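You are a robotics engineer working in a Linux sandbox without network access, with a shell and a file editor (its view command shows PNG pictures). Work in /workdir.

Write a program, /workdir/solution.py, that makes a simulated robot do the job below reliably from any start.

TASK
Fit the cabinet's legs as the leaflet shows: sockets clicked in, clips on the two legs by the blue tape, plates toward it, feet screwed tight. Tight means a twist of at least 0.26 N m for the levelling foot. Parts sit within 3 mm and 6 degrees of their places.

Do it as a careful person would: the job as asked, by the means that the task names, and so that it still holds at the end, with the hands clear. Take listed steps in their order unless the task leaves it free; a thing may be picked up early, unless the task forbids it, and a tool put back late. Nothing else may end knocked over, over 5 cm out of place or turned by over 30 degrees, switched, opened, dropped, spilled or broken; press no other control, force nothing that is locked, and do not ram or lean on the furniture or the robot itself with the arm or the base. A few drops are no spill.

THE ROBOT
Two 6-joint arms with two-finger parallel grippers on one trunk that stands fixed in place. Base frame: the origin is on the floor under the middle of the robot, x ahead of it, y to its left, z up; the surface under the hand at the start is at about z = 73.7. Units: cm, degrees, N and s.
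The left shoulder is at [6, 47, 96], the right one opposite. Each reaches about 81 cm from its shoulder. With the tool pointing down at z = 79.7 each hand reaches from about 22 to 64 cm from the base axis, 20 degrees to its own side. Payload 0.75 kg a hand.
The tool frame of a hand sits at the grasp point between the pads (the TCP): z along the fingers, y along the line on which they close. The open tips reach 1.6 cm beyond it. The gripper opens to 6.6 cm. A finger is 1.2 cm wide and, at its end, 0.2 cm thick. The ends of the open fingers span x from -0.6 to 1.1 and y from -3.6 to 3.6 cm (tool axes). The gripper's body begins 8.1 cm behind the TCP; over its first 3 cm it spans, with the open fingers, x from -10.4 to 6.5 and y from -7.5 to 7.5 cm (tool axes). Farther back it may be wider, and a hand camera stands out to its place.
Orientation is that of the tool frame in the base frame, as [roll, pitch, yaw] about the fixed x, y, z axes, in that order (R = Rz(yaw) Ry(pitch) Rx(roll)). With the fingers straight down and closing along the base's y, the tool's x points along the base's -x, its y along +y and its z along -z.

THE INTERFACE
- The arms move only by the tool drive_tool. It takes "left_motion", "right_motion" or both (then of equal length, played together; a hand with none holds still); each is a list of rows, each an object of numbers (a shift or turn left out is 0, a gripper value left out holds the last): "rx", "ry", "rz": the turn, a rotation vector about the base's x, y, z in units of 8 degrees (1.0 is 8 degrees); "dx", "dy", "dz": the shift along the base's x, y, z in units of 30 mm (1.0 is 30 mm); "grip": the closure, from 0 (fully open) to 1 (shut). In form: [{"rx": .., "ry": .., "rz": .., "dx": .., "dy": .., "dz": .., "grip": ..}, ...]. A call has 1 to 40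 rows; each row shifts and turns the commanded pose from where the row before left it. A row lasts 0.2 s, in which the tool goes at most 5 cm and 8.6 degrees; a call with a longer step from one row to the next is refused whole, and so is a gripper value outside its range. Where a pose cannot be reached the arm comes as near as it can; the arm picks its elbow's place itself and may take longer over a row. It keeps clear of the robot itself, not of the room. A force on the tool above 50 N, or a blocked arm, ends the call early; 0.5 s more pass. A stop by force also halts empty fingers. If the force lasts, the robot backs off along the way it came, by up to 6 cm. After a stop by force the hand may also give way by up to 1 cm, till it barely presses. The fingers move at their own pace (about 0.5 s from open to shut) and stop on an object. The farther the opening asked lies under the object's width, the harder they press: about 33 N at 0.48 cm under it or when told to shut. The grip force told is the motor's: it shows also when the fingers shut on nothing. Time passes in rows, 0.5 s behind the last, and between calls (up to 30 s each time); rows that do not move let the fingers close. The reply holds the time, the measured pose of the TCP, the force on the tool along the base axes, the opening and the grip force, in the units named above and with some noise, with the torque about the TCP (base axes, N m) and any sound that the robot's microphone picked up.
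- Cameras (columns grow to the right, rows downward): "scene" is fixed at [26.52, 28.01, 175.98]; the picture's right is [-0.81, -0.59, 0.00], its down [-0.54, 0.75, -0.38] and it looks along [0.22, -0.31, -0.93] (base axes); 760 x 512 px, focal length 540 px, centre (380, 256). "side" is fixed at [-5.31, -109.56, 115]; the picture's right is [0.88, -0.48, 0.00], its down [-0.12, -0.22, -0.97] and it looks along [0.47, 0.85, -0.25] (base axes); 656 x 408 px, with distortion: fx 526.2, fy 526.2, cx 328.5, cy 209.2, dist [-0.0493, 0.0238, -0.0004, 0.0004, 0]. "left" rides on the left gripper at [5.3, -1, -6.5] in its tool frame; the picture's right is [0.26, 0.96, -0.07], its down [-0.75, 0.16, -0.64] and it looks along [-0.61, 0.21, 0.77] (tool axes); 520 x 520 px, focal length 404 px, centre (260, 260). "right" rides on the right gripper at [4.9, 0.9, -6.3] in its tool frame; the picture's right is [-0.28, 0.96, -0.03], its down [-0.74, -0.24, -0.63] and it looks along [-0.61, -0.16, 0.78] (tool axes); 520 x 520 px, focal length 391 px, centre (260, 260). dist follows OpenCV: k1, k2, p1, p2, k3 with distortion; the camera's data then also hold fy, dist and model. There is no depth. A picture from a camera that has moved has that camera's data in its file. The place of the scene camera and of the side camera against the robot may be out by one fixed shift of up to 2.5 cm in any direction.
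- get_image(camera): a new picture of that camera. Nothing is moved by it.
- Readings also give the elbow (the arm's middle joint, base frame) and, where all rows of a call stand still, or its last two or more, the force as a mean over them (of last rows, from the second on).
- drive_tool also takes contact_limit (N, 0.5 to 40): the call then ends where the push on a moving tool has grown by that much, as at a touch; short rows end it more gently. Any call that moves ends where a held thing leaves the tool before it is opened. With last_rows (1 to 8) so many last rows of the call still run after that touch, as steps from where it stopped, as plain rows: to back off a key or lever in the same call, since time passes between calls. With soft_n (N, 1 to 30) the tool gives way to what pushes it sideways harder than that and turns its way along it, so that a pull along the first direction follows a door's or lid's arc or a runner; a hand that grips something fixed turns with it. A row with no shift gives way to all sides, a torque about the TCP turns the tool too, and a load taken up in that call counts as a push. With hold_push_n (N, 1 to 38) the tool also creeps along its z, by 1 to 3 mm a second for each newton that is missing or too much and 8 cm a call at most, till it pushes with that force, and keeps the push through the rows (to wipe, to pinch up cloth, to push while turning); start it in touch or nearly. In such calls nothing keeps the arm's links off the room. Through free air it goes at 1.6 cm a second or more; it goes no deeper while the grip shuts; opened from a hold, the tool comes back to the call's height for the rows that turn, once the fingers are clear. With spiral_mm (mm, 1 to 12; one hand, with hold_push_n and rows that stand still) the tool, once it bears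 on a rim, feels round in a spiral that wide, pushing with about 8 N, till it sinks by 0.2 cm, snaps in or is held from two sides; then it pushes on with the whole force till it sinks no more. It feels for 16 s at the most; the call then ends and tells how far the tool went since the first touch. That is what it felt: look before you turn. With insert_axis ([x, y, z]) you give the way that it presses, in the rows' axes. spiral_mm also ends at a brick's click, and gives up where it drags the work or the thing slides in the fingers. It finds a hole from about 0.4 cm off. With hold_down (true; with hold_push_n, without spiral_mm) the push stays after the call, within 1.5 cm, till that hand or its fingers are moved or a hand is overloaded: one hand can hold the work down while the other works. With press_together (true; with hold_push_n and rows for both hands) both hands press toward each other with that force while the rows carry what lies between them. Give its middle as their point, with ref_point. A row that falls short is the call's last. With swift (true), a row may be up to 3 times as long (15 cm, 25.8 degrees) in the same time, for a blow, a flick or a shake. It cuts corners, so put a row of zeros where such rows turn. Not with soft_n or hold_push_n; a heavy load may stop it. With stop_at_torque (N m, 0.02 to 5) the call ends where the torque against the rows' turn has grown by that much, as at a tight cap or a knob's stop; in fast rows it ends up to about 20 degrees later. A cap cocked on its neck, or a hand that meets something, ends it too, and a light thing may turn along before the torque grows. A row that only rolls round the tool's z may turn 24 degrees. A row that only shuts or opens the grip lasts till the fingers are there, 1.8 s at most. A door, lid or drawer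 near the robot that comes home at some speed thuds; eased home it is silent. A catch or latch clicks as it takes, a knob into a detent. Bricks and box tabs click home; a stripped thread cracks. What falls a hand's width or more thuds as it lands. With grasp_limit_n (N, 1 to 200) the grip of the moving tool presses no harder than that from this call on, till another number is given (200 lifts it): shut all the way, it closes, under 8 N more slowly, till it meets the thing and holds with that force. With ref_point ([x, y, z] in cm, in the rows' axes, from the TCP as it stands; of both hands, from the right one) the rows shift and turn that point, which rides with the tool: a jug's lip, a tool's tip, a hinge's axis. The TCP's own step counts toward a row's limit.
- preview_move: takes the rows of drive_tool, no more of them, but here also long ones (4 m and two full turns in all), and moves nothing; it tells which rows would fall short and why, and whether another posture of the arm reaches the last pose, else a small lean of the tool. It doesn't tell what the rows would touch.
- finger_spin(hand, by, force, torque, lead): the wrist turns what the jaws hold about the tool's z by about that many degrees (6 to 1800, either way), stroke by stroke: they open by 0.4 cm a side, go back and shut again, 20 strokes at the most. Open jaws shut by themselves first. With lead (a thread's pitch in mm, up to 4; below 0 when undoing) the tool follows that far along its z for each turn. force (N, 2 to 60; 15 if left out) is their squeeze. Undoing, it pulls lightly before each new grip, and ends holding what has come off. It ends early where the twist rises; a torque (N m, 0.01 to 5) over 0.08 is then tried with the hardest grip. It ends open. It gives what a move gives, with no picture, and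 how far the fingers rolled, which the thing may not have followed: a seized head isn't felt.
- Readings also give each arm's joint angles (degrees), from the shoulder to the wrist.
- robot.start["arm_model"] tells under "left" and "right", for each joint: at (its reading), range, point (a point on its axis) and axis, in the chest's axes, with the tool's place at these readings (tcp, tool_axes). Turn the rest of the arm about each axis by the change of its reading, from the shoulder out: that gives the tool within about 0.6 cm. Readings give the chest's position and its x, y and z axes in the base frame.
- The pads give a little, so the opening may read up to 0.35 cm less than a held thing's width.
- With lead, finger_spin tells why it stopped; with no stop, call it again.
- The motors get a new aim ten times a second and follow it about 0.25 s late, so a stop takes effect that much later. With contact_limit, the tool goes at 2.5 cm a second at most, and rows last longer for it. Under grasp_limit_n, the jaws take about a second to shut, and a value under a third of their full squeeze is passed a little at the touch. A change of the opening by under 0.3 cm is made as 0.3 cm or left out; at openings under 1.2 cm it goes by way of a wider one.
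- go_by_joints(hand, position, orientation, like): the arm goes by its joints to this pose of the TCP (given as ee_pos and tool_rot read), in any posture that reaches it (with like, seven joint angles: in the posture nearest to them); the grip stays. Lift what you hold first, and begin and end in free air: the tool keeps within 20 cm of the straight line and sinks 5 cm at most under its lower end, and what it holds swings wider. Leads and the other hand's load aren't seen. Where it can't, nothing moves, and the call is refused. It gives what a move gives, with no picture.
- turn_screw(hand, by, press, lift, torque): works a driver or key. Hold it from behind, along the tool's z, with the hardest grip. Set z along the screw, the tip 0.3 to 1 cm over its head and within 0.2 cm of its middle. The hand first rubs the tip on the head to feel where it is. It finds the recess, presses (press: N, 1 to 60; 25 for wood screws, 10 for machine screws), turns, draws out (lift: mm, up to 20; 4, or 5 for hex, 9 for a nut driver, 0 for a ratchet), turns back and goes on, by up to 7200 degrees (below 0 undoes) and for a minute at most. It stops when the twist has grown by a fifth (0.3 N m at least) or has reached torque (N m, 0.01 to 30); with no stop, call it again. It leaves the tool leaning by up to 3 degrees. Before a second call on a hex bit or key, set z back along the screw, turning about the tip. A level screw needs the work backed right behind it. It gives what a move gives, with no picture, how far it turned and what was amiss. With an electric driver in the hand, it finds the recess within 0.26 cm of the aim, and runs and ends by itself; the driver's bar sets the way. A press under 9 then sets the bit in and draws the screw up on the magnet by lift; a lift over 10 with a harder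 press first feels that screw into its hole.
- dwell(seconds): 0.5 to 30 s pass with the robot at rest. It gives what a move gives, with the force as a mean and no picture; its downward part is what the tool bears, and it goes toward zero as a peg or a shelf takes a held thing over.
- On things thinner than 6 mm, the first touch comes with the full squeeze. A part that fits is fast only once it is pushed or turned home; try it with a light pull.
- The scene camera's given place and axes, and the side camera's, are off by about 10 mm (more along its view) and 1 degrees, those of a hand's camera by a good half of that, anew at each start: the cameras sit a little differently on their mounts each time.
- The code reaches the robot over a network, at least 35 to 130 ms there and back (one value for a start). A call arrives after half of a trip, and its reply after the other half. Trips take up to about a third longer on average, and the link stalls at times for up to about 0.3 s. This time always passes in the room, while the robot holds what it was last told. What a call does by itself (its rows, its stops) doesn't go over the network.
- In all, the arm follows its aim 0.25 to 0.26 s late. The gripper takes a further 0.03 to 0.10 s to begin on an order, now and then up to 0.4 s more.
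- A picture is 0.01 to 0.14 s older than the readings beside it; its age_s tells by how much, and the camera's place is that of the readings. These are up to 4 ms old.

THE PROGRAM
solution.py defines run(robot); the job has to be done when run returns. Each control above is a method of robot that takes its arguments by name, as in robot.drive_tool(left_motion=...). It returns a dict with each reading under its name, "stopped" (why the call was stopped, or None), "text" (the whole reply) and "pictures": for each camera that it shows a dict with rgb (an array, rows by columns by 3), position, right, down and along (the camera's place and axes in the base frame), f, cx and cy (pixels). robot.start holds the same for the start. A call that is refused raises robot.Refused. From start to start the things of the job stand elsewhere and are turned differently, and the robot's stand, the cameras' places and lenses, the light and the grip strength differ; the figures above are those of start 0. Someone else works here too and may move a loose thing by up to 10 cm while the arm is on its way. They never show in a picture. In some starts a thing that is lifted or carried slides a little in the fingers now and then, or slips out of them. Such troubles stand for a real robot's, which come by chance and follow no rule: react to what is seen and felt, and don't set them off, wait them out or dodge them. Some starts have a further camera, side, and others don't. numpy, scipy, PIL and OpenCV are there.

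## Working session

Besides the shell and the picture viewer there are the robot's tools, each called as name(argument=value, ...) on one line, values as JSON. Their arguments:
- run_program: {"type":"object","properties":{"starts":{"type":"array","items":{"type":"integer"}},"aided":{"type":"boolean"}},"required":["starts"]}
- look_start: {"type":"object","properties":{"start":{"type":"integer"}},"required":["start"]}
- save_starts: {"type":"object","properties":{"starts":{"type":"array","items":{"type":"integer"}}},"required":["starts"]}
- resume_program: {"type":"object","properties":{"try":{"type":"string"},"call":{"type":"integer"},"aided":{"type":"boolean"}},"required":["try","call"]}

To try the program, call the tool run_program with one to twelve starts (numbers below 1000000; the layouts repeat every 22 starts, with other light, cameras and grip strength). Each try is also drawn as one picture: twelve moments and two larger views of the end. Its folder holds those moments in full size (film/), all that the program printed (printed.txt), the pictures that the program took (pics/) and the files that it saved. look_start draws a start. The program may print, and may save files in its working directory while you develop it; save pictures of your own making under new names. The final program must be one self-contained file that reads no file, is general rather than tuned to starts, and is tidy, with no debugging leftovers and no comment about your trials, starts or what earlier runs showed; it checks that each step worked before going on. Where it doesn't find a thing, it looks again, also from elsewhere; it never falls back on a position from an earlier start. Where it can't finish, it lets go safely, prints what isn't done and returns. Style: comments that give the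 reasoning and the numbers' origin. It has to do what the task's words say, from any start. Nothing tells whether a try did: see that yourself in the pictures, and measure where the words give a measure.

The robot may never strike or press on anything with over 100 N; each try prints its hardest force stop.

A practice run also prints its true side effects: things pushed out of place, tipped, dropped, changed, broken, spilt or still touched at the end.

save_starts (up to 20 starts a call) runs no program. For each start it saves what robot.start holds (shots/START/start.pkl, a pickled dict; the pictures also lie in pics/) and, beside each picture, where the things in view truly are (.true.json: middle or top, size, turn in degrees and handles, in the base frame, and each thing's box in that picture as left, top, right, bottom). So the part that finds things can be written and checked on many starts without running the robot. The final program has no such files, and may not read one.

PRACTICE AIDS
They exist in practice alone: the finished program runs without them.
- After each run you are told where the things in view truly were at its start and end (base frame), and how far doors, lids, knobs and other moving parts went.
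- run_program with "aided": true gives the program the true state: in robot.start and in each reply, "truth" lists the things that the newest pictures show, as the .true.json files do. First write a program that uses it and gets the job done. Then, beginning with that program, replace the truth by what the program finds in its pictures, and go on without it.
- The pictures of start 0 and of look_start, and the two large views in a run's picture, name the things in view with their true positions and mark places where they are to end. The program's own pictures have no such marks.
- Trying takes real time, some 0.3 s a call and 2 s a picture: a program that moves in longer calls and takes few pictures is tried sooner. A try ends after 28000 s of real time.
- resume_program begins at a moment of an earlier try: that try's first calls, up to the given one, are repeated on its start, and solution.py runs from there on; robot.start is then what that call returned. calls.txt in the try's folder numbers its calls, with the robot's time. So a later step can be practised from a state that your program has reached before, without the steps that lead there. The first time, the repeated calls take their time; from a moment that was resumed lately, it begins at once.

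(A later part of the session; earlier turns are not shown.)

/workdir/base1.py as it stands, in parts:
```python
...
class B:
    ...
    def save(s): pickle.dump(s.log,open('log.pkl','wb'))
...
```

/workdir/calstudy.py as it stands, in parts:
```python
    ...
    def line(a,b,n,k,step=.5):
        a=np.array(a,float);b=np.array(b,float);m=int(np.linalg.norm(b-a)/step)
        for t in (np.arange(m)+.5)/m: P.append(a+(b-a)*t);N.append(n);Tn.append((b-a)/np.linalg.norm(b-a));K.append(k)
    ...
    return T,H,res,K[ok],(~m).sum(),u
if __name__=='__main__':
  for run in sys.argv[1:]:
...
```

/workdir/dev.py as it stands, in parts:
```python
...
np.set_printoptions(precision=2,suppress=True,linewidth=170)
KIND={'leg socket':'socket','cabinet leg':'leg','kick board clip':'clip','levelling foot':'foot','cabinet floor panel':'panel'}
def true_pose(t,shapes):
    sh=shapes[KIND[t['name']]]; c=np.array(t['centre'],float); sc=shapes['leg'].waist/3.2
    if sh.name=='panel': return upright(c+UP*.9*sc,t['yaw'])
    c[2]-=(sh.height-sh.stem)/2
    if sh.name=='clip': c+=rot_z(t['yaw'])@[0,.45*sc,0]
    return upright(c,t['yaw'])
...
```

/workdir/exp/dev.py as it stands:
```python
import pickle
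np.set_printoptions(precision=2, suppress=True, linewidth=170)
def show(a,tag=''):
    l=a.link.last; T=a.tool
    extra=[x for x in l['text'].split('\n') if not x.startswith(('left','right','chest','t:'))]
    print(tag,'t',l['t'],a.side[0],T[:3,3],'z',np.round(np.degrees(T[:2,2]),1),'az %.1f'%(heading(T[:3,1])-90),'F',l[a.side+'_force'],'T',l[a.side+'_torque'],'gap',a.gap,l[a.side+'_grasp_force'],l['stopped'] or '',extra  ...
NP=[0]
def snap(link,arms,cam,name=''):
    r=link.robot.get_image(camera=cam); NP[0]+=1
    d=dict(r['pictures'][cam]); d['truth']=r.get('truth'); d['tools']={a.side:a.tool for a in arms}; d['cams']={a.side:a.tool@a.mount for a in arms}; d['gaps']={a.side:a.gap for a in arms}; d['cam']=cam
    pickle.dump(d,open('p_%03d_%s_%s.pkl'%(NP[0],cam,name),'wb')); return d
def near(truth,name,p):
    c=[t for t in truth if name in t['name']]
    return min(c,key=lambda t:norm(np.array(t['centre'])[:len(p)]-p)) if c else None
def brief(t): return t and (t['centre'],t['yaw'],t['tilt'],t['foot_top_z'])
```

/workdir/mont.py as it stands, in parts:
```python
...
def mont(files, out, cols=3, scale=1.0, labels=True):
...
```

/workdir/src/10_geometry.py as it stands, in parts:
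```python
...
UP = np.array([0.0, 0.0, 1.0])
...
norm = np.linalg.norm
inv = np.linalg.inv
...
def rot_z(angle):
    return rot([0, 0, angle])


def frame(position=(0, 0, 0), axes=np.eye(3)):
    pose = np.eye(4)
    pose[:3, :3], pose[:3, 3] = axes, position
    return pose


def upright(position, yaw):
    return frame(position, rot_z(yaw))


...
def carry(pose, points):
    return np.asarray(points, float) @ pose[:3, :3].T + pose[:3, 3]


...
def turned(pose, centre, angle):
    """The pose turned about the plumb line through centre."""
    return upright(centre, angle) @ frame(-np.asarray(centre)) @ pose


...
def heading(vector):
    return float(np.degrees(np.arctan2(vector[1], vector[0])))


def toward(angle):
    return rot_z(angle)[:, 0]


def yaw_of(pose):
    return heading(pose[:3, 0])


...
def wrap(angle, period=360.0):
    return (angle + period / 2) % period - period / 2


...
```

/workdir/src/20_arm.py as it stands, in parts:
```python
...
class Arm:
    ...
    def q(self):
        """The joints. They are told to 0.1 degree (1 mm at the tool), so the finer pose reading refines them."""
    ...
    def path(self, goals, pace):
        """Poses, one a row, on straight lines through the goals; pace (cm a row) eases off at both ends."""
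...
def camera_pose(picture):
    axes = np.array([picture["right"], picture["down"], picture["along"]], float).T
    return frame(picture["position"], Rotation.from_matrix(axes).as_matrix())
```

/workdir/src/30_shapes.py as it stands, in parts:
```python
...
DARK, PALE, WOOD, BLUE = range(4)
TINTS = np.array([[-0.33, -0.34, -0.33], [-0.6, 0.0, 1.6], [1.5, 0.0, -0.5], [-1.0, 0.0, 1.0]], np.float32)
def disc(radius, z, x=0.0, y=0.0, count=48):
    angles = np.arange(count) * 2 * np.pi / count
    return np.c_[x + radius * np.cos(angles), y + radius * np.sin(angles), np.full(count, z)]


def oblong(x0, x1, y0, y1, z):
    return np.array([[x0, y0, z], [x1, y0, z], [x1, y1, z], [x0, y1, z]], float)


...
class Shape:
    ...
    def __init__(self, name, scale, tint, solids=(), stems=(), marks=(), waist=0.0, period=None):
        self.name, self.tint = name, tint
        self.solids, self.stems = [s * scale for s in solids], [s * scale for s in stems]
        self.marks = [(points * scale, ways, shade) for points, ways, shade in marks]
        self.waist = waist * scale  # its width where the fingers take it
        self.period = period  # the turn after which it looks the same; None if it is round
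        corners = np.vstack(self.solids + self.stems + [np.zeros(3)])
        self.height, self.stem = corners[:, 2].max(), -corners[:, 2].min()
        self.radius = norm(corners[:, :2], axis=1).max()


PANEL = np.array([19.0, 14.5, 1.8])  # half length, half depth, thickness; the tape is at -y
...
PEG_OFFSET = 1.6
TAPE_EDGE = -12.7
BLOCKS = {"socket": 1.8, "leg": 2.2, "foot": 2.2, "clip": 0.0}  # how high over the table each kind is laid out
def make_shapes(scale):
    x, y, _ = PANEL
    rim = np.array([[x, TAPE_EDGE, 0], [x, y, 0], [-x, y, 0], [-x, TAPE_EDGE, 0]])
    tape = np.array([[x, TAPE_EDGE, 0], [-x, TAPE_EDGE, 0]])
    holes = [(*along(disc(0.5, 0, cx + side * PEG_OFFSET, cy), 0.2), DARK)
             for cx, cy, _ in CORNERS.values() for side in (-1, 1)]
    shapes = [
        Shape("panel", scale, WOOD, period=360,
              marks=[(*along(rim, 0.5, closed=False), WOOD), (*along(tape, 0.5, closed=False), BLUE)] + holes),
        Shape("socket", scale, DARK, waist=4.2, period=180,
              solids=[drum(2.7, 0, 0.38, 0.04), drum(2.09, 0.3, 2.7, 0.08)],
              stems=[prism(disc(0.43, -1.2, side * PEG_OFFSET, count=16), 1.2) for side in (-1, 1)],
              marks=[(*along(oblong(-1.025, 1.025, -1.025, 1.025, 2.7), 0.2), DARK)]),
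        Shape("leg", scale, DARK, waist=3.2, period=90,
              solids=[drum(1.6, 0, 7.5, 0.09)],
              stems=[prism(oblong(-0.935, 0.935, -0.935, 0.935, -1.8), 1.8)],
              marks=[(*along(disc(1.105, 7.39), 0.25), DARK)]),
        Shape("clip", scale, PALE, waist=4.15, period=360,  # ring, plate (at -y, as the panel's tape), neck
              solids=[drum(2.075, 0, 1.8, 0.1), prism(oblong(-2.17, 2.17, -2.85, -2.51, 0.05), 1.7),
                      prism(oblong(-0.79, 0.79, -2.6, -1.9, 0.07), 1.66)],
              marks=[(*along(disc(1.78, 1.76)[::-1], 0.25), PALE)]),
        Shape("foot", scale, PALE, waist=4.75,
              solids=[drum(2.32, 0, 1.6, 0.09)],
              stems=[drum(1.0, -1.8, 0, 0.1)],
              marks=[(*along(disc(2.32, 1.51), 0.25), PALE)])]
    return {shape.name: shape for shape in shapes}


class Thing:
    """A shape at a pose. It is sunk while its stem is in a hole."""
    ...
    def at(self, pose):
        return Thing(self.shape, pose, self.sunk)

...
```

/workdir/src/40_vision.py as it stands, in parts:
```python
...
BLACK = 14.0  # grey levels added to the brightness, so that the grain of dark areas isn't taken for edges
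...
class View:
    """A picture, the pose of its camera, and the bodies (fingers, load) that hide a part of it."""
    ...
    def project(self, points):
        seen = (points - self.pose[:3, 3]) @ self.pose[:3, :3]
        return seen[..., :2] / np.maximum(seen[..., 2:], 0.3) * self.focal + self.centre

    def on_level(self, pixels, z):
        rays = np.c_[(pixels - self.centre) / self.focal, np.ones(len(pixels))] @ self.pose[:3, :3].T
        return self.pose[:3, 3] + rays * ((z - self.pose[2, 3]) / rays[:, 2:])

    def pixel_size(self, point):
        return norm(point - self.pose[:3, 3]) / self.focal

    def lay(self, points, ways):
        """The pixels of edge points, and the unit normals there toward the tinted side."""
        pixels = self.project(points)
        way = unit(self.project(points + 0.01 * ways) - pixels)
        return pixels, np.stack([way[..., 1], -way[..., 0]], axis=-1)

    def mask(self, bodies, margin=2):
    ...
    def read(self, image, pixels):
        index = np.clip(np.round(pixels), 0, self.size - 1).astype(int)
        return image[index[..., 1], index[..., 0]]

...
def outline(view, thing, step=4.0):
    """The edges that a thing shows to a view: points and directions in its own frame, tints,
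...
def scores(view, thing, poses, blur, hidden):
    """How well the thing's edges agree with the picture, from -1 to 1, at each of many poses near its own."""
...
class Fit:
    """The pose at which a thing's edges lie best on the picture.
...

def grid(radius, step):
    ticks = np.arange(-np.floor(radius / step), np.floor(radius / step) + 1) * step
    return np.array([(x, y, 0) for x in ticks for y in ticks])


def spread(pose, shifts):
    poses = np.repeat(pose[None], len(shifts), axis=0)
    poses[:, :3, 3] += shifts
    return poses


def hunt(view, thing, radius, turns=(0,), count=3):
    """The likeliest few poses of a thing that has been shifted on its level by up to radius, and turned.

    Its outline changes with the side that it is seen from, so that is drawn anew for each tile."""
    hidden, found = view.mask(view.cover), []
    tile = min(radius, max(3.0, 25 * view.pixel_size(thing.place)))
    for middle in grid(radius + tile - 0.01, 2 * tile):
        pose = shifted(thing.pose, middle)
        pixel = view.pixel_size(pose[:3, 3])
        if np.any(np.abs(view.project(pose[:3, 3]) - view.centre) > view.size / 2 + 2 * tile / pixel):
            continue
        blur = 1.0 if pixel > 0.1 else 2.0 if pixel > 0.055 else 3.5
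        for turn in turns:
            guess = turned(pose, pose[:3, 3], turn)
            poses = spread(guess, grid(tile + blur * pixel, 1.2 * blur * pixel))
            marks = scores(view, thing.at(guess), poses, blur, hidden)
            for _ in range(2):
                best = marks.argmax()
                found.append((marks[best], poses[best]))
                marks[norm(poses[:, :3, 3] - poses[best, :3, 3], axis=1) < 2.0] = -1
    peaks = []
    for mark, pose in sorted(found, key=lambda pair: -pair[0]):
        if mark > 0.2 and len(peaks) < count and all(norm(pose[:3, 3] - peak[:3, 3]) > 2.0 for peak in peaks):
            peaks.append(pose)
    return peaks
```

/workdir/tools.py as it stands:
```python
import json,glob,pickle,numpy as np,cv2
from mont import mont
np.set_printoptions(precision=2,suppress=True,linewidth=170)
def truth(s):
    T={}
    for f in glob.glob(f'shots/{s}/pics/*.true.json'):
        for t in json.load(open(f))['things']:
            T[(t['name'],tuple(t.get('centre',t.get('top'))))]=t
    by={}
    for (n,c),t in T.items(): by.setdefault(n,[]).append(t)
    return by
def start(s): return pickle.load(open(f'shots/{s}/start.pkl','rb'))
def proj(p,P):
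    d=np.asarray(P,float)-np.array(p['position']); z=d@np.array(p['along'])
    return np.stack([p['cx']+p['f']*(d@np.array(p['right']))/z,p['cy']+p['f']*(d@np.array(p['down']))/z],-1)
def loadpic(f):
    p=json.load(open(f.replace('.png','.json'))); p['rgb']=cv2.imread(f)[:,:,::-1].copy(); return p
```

```bash
cd /workdir && sed -i 's/^TAPE_EDGE = -12.7/TAPE_EDGE = -12.9/; s/tape = np.array(\[\[x, TAPE_EDGE, 0\], \[-x, TAPE_EDGE, 0\]\])/tape = np.array([[x, TAPE_EDGE, 0.04], [-x, TAPE_EDGE, 0.04]])/' src/30_shapes.py && cat > src/45_finding.py <<'EOF'
# ---------------------------------------------------------------------------
# Finding things
# ---------------------------------------------------------------------------

TABLE_GUESS = 73.7  # from the robot's description; it only aims the first looks
UPRIGHT_DOUBT = (1.0, 1.0, 0.15, 0.7, 0.7, 15.0)  # of a thing that stands on a known level


def likeness(view, thing):
    """The score of a thing's edges, or 0 if its colour is wrong for its kind."""
    points, ways, _, outer = outline(view, thing, 2.0)
    pixels, normals = view.lay(carry(thing.pose, points[outer]), ways[outer] @ thing.pose[:3, :3].T)
    hidden, pixel = view.mask(view.cover), view.pixel_size(thing.place)
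    shown = ~view.read(hidden, pixels)
    if shown.sum() < 12:
        return 0.0
    around = np.median(view.read(view.sharp, (pixels - normals * (2 + 0.2 / pixel))[shown]), axis=0)
    if thing.shape.tint == DARK:
        inside = view.read(view.sharp, (pixels + normals * 0.6 / pixel)[shown]).mean(axis=1)
        right = np.percentile(inside, 80) < 0.8 * around.mean()
    else:
        ring = carry(thing.pose, disc(1.9, thing.shape.height))
        right = np.median(view.read(view.rgb, view.project(ring))[:, 2]) > 0.75 * np.median(view.rgb[::8, ::8, 2])
    return float(scores(view, thing, thing.pose[None], blur_for(pixel), hidden)[0]) * right


def spot(view, thing, radius, count=3, others=(), doubt=UPRIGHT_DOUBT):
    """Upright things of this kind, on this level, within about radius: (likeness, thing), the best first."""
    period = {"socket": 90, "clip": 360}.get(thing.shape.name)  # what shows of the others' turn is too small
    turns = np.arange(0, period, 15) if period else [0]
    found = []
    for pose in hunt(view, thing, radius, turns[::2] if thing.shape.name == "clip" else [0], count):
        pose = (hunt(view, thing.at(pose), 0.3, wrap(np.array(turns), period or 360), 1) or [pose])[0]
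        reaches = (10, 6, 4, 3) if view.pixel_size(pose[:3, 3]) < 0.1 else (3, 2, 2)
        fit = Fit(view, thing.at(pose), doubt, reaches, [o for o in others if norm(o.place - pose[:3, 3]) > 3])
        if fit.support > 0.6:
            found.append((likeness(view, fit.thing), fit.thing))
    return sorted((pair for pair in found if pair[0] > 0.0), key=lambda pair: -pair[0])


def find_panel(view, panel, radius, turn, doubt, others=()):
    """The best fit of the panel if it may be radius and turn away from its pose."""
    hidden = view.mask(view.cover + [body for other in others for body in other.bodies])
    poses = np.concatenate([spread(turned(panel.pose, panel.place, angle), grid(radius, 0.7))
                            for angle in np.arange(-turn, turn + 0.1, 3.0)])
    marks = scores(view, panel, poses, 5.0, hidden)
    fits = []
    for _ in range(8):
        pose = poses[marks.argmax()]
        marks[norm(poses[:, :3, 3] - pose[:3, 3], axis=1) < 1.5] = -1
        fits.append(Fit(view, panel.at(pose), doubt, (26, 18, 12, 8, 5, 3, 3), others))
    return max(fits, key=lambda fit: (fit.support - 0.5) * fit.count)


def panel_by_its_tape(view):
    """The panel's rough pose and scale in the scene picture, or None. Each blue patch is tried as its tape."""
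    level = TABLE_GUESS + PANEL[2]
    blueness = view.sharp @ TINTS[BLUE] / (view.sharp.mean(axis=2) + BLACK)
    _, labels, stats, _ = cv2.connectedComponentsWithStats((blueness > np.median(blueness) + 0.25).astype(np.uint8))
    shape, hidden, fits = make_shapes(1.0)["panel"], view.mask([]), []
    eye = view.pose[:3, 3]
    for label in np.argsort(-stats[1:, cv2.CC_STAT_AREA])[:5] + 1:
        patch = view.on_level(np.argwhere(labels == label)[:, ::-1], level)
        middle = patch.mean(axis=0)
        yaw = heading(np.linalg.svd(patch - middle, full_matrices=False)[2][0])
        # A larger panel looks as a nearer one does.
        poses = np.array([upright(eye + (middle - eye) / scale, yaw + turn) @ frame([slide, PANEL[1] - 0.8, 0])
                          for scale in np.arange(0.86, 1.15, 0.02) for turn in (-2, 0, 2, 178, 180, 182)
                          for slide in np.arange(-15, 15.1, 0.5)])
        guess = Thing(shape, poses[scores(view, Thing(shape, poses[0]), poses, 2.0, hidden).argmax()])
        fits.append(Fit(view, guess, (3, 3, 5, 0.7, 0.7, 3), (6, 4, 3, 2)))
    best = max(fits, key=lambda fit: fit.support * fit.count, default=None)
    if best is None or best.support < 0.55:
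        return None
    scale = (eye[2] - level) / (eye[2] - best.pose[2, 3])
    return upright(eye + (best.thing.place - eye) * scale, yaw_of(best.pose)), scale


def table_edge(view, level, panel):
    """The table's near edge, as a frame whose x points onto the table.

    It is the first long straight edge before the panel; floor boards run the same way, but nearer.
    If none shows, it is taken to be right at the panel."""
    corners = carry(panel.pose, oblong(-PANEL[0], PANEL[0], -PANEL[1], PANEL[1], 0) * panel.shape.scale)
    lengthwise = np.arange(-40, 40.1, 0.5)[:, None] * [0, 1, 0]
    logs, hidden, lines = np.log(view.sharp + BLACK), view.mask([]), []
    for yaw in np.arange(-16, 16.1, 0.4):
        first = (corners @ toward(yaw)).min()
        ahead = first - np.arange(-0.6, 20, 0.2)
        pixels = view.project((lengthwise + ahead[:, None, None] * [1, 0, 0]) @ rot_z(yaw).T + UP * level)
        colours = cv2.remap(logs, *pixels.astype(np.float32).transpose(2, 0, 1), cv2.INTER_LINEAR)
        steps = np.minimum(np.abs(colours[2:] - colours[:-2]).max(axis=2) / 0.12, 1) ** 2
        shares = (steps * ~view.read(hidden, pixels[1:-1])).mean(axis=1)
        lines += [(share, place, yaw) for share, place in zip(shares, ahead[1:-1]) if share > 0.62]
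    if not lines:
        return upright([corners[:, 0].min(), 0, level], 0)
    farthest = max(place for _, place, _ in lines)
    _, place, yaw = max(line for line in lines if line[1] > farthest - 1.0)
    return upright(toward(yaw) * place + UP * level, yaw)


EOF
python3 - <<'EOF'
s=open('/workdir/src/40_vision.py').read()
s=s.replace("blur = 1.0 if pixel > 0.1 else 2.0 if pixel > 0.055 else 3.5","blur = blur_for(pixel)").replace("def grid(radius",'''def blur_for(pixel_size):
    """About 1.5 mm, in pixels: the search's step, and enough to smooth a knurl."""
    return 1.0 if pixel_size > 0.1 else 2.0 if pixel_size > 0.055 else 3.5


def grid(radius''')
open('/workdir/src/40_vision.py','w').write(s)
s=open('/workdir/src/30_shapes.py').read()
s=s.replace("self.name, self.tint = name, tint","self.name, self.scale, self.tint = name, scale, tint")
open('/workdir/src/30_shapes.py','w').write(s)
EOF
cat > t4.py <<'EOF'
from dev import *
ims=[]
for s in range(int(sys.argv[1]),26,2):
    t0=time.time(); p=start(s)['pictures']['scene']; T=truth(s); v=View(p,camera_pose(p)); pan=T['cabinet floor panel'][0]; sc=(pan['size'][0]+pan['size'][1])/67; S=make_shapes(sc); P=true_pose(pan,S)
    r=panel_by_its_tape(v)
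    if r is None: print(s,'NO PANEL'); continue
    pose,scale=r; eye=v.pose[:3,3]
    F=Fit(v,Thing(S['panel'],frame(eye+(pose[:3,3]-eye)*sc/scale,pose[:3,:3])),(3,3,3,1,1,1),(4,3,2,2)); v.pose=P@inv(F.pose)@v.pose
    E=table_edge(v,P[2,3]-1.8*sc,Thing(S['panel'],P))
    print(s,pose[:3,3]-P[:3,3],'%.1f %.3f sup %.2f edge %.1f %.1f'%(yaw_of(pose)-pan['yaw'],scale-sc,F.support,E[0,3],yaw_of(E)),end=' ')
    for n,k in KIND.items():
        if k=='panel': continue
        tp=[true_pose(t,S) for t in T.get(n,[])]
        out=spot(v,Thing(S[k],upright([52,0,P[2,3]+(BLOCKS[k]-1.8)*sc],0)),62,14)
        g=[(m,min(norm(t.place-q[:3,3]) for q in tp),t.place) for m,t in out if 25<t.place[0]<80]
        ok=[x for x in g if x[1]<2]; bad=[x for x in g if x[1]>=2]
        print('| %s %d/%d %.2f e%.1f'%(k[0],len(ok),len(tp),min([x[0] for x in ok] or [0]),max([x[1] for x in ok] or [0])),'bad %.2f(%d,%d)'%(bad[0][0],*bad[0][2][:2]) if bad else '',end=' ')
    print('%.1fs'%(time.time()-t0))
EOF
export OMP_NUM_THREADS=1; (python3 t4.py 0 > v/o1 2>&1 &  python3 t4.py 1 > v/o2 2>&1; wait); cat v/o1 v/o2 | sort -n
```

```text
0 [-2.01 -0.32  0.16] 0.4 -0.004 sup 0.96 edge 31.2 -4.8 | s 4/4 0.93 e0.2 bad 0.53(36,-9) | l 4/4 0.85 e0.2 bad 0.52(66,40) | c 2/2 0.66 e0.3 bad 0.41(47,-59) | f 4/4 0.76 e0.2 bad 0.63(46,27) 29.3s
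1 [0.92 0.22 0.67] -0.2 -0.030 sup 1.00 edge 31.8 -5.6 | s 4/4 0.93 e0.1 bad 0.60(44,35) | l 4/4 0.94 e0.1 bad 0.59(58,30) | c 2/2 0.43 e0.2 bad 0.51(63,29) | f 4/4 0.81 e0.1 bad 0.57(44,22) 29.7s
2 [-1.09 -1.21 -0.21] -1.1 -0.008 sup 1.00 edge 29.4 -6.4 | s 4/4 0.90 e0.2  | l 3/4 0.80 e0.1 bad 0.60(64,37) | c 2/2 0.56 e0.3  | f 2/4 0.78 e0.1 bad 0.61(38,24) 31.1s
3 [ 1.58  1.8  -1.03] 1.1 -0.002 sup 0.86 edge 31.3 4.8 | s 4/4 0.94 e0.4  | l 4/4 0.96 e0.3 bad 0.57(53,47) | c 2/2 0.66 e0.5 bad 0.44(42,-17) | f 4/4 0.48 e0.4 bad 0.64(42,38) 34.1s
4 [-0.61  1.92  0.07] -1.4 -0.004 sup 0.78 edge 30.4 -1.6 | s 4/4 0.92 e0.3  | l 3/4 0.83 e0.3  | c 2/2 0.46 e0.6  | f 4/4 0.92 e0.4 bad 0.66(48,27) 31.9s
5 [-0.53  1.28  0.62] 1.3 -0.020 sup 0.93 edge 30.7 4.0 | s 4/4 0.94 e0.3  | l 4/4 0.60 e0.3  | c 2/2 0.59 e0.2 bad 0.42(31,-36) | f 3/4 0.81 e0.4 bad 0.70(39,36) 26.7s
6 [-1.46 -3.02 -0.17] -0.4 0.008 sup 0.85 edge 31.7 0.4 | s 4/4 0.94 e0.2 bad 0.57(29,-46) | l 4/4 0.64 e0.2 bad 0.51(30,-47) | c 2/2 0.65 e0.1  | f 4/4 0.89 e0.3 bad 0.56(45,-17) 32.5s
7 [ 1.01 -0.12 -0.05] 0.4 -0.018 sup 1.00 edge 41.7 -7.2 | s 4/4 0.95 e0.2  | l 4/4 0.90 e0.4 bad 0.48(49,-33) | c 2/2 0.81 e0.2  | f 4/4 0.83 e0.4 bad 0.46(26,-10) 36.5s
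8 [-0.52  0.87 -0.68] 0.2 -0.008 sup 0.98 edge 36.8 3.2 | s 4/4 0.94 e0.1 bad 0.45(54,-43) | l 4/4 0.93 e0.1  | c 2/2 0.70 e0.1 bad 0.40(50,-52) | f 4/4 0.80 e0.1 bad 0.42(47,40) 31.6s
9 [0.94 0.28 0.55] 1.2 -0.010 sup 0.97 edge 30.2 -2.4 | s 4/4 0.93 e0.3  | l 4/4 0.93 e0.3  | c 2/2 0.45 e0.4  | f 4/4 0.94 e0.3 bad 0.55(35,19) 24.6s
10 [1.98 0.57 0.16] 0.6 -0.020 sup 0.96 edge 30.4 -6.0 | s 4/4 0.94 e0.1  | l 2/4 0.68 e0.1 bad 0.61(51,-26) | c 2/2 0.72 e0.1  | f 2/4 0.54 e0.2 bad 0.52(31,0) 30.8s
11 [ 0.26 -1.27 -0.26] -0.1 -0.013 sup 0.90 edge 28.3 4.4 | s 4/4 0.96 e0.3 bad 0.52(40,-50) | l 4/4 0.87 e0.2  | c 2/2 0.82 e0.3 bad 0.35(71,-55) | f 3/4 0.49 e0.7 bad 0.44(35,32) 41.1s
12 [-2.05  1.59  0.64] 1.0 -0.012 sup 0.92 edge 37.6 0.0 | s 4/4 0.94 e0.3 bad 0.59(37,-6) | l 4/4 0.88 e0.1 bad 0.56(49,41) | c 2/2 0.57 e0.2 bad 0.49(40,-49) | f 4/4 0.74 e0.2 bad 0.55(34,34) 30.0s
13 [-1.54  0.97  0.14] -0.2 -0.041 sup 0.98 edge 32.2 -2.4 | s 4/4 0.94 e0.3  | l 4/4 0.70 e0.3  | c 2/2 0.82 e0.2  | f 3/4 0.72 e0.3 bad 0.43(37,43) 43.3s
14 [ 0.37  0.88 -0.07] 0.8 -0.004 sup 0.83 edge 33.9 -0.8 | s 4/4 0.94 e0.3  | l 4/4 0.94 e0.2  | c 2/2 0.66 e0.2  | f 4/4 0.77 e0.3 bad 0.55(43,38) 41.5s
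15 [ 0.22 -0.31  0.15] -0.8 -0.024 sup 0.97 edge 30.4 -1.6 | s 4/4 0.93 e0.3  | l 3/4 0.93 e0.3 bad 0.47(61,30) | c 2/2 0.63 e0.2  | f 3/4 0.70 e0.4 bad 0.40(50,42) 37.9s
16 [-2.05  1.66  0.55] 0.0 -0.009 sup 0.91 edge 30.9 4.4 | s 4/4 0.93 e0.2  | l 4/4 0.89 e0.2  | c 2/2 0.58 e0.2  | f 4/4 0.53 e0.2 bad 0.54(41,-4) 27.3s
17 [ 1.28 -2.39 -0.16] -0.0 0.005 sup 0.80 edge 29.1 -5.2 | s 4/4 0.92 e0.2 bad 0.46(37,1) | l 3/4 0.70 e0.1  | c 2/2 0.66 e0.2 bad 0.40(33,-43) | f 2/4 0.82 e0.1 bad 0.63(42,38) 34.4s
18 [ 0.08 -0.25  0.18] -0.5 -0.013 sup 0.92 edge 31.8 -0.8 | s 4/4 0.89 e0.3 bad 0.44(52,-19) | l 4/4 0.84 e0.1 bad 0.51(65,32) | c 2/2 0.72 e0.2 bad 0.42(42,-55) | f 4/4 0.76 e0.2 bad 0.71(44,30) 31.8s
19 [-0.81 -0.14 -0.3 ] -0.8 -0.020 sup 1.00 edge 28.9 2.4 | s 4/4 0.94 e0.2  | l 4/4 0.95 e0.2 bad 0.65(55,46) | c 2/2 0.50 e0.2  | f 4/4 0.92 e0.2 bad 0.67(37,36) 24.2s
20 [-2.78 -1.62  0.14] -0.2 -0.014 sup 1.00 edge 29.8 -2.4 | s 4/4 0.90 e0.2 bad 0.56(30,16) | l 4/4 0.49 e0.2  | c 2/2 0.58 e0.1 bad 0.33(27,-24) | f 4/4 0.70 e0.1 bad 0.58(44,35) 38.5s
21 [-1.46 -1.21  0.33] -1.3 0.003 sup 1.00 edge 33.7 3.2 | s 4/4 0.93 e0.3  | l 4/4 0.84 e0.3 bad 0.59(68,21) | c 2/2 0.76 e0.2 bad 0.35(33,-47) | f 3/4 0.66 e0.3 bad 0.72(49,26) 32.7s
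22 [-1.75 -2.3   0.16] -0.0 -0.025 sup 0.83 edge 31.2 -4.8 | s 4/4 0.93 e0.2 bad 0.46(43,24) | l 4/4 0.90 e0.1  | c 1/2 0.59 e0.2  | f 4/4 0.92 e0.1 bad 0.71(44,36) 32.0s
23 [ 1.62 -0.02  0.67] -0.1 -0.026 sup 1.00 edge 31.6 -5.6 | s 4/4 0.93 e0.1  | l 4/4 0.87 e0.1 bad 0.53(57,31) | c 2/2 0.63 e0.2  | f 4/4 0.85 e0.1 bad 0.51(26,-43) 28.8s
24 [-3.03  1.54 -0.21] -0.4 -0.012 sup 1.00 edge 29.4 -6.8 | s 4/4 0.93 e0.1  | l 4/4 0.92 e0.1 bad 0.51(62,29) | c 2/2 0.64 e0.2 bad 0.44(33,-59) | f 4/4 0.79 e0.1 bad 0.73(44,34) 27.4s
25 [ 2.07 -0.81 -1.03] 0.0 0.014 sup 0.89 edge 31.3 4.4 | s 4/4 0.94 e0.4  | l 4/4 0.96 e0.3  | c 2/2 0.69 e0.4 bad 0.43(35,-37) | f 4/4 0.87 e0.4 bad 0.58(31,-30) 31.4s
```

```bash
cd /workdir && cat > t5.py <<'EOF'
from dev import *
def scene(s):
    p=start(s)['pictures']['scene']; T=truth(s); v=View(p,camera_pose(p)); pan=T['cabinet floor panel'][0]; sc=(pan['size'][0]+pan['size'][1])/67; S=make_shapes(sc); P=true_pose(pan,S)
    f=f'v/scene{s}.npy'
    if not os.path.exists(f):
        pose,scale=panel_by_its_tape(v); eye=v.pose[:3,3]
        F=Fit(v,Thing(S['panel'],frame(eye+(pose[:3,3]-eye)*sc/scale,pose[:3,:3])),(3,3,3,1,1,1),(4,3,2,2)); np.save(f,P@inv(F.pose)@v.pose)
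    v.pose=np.load(f); return v,S,P,T,sc
if __name__=='__main__':
  ims=[];cl=[]
  for s in range(26):
    v,S,P,T,sc=scene(s); z=P[2,3]-1.8*sc; E=table_edge(v,z,Thing(S['panel'],P))
    X,Y=np.meshgrid(np.arange(48,18,-.25),np.arange(48,-48,-.25),indexing='ij')
    u=v.project(np.stack([X,Y,X*0+z],-1)).astype(np.float32); im=cv2.remap(v.rgb[:,:,::-1].astype(np.uint8),u[...,0],u[...,1],1)
    for y in range(-45,46,5):
        q=carry(E,[0,y,0]); cv2.circle(im,(int((48-q[1])*4),int((48-q[0])*4)),1,(0,0,255),-1)
    cv2.putText(im,str(s),(3,20),0,.7,(0,0,255),2); ims.append(im)
    for t in T['kick board clip'][:1]:
        c=v.project(true_pose(t,S)[:3,3]+UP); cl.append(cv2.resize(cv2.getRectSubPix(v.rgb[:,:,::-1].astype(np.uint8),(40,40),tuple(c.tolist())),None,fx=3,fy=3,interpolation=cv2.INTER_NEAREST))
  ims+=[np.hstack(cl[i:i+3]) for i in range(0,18,3)]
  mont(ims,'v/a.png',4,1)
EOF
python3 t5.py
```

```text
(no output)
```

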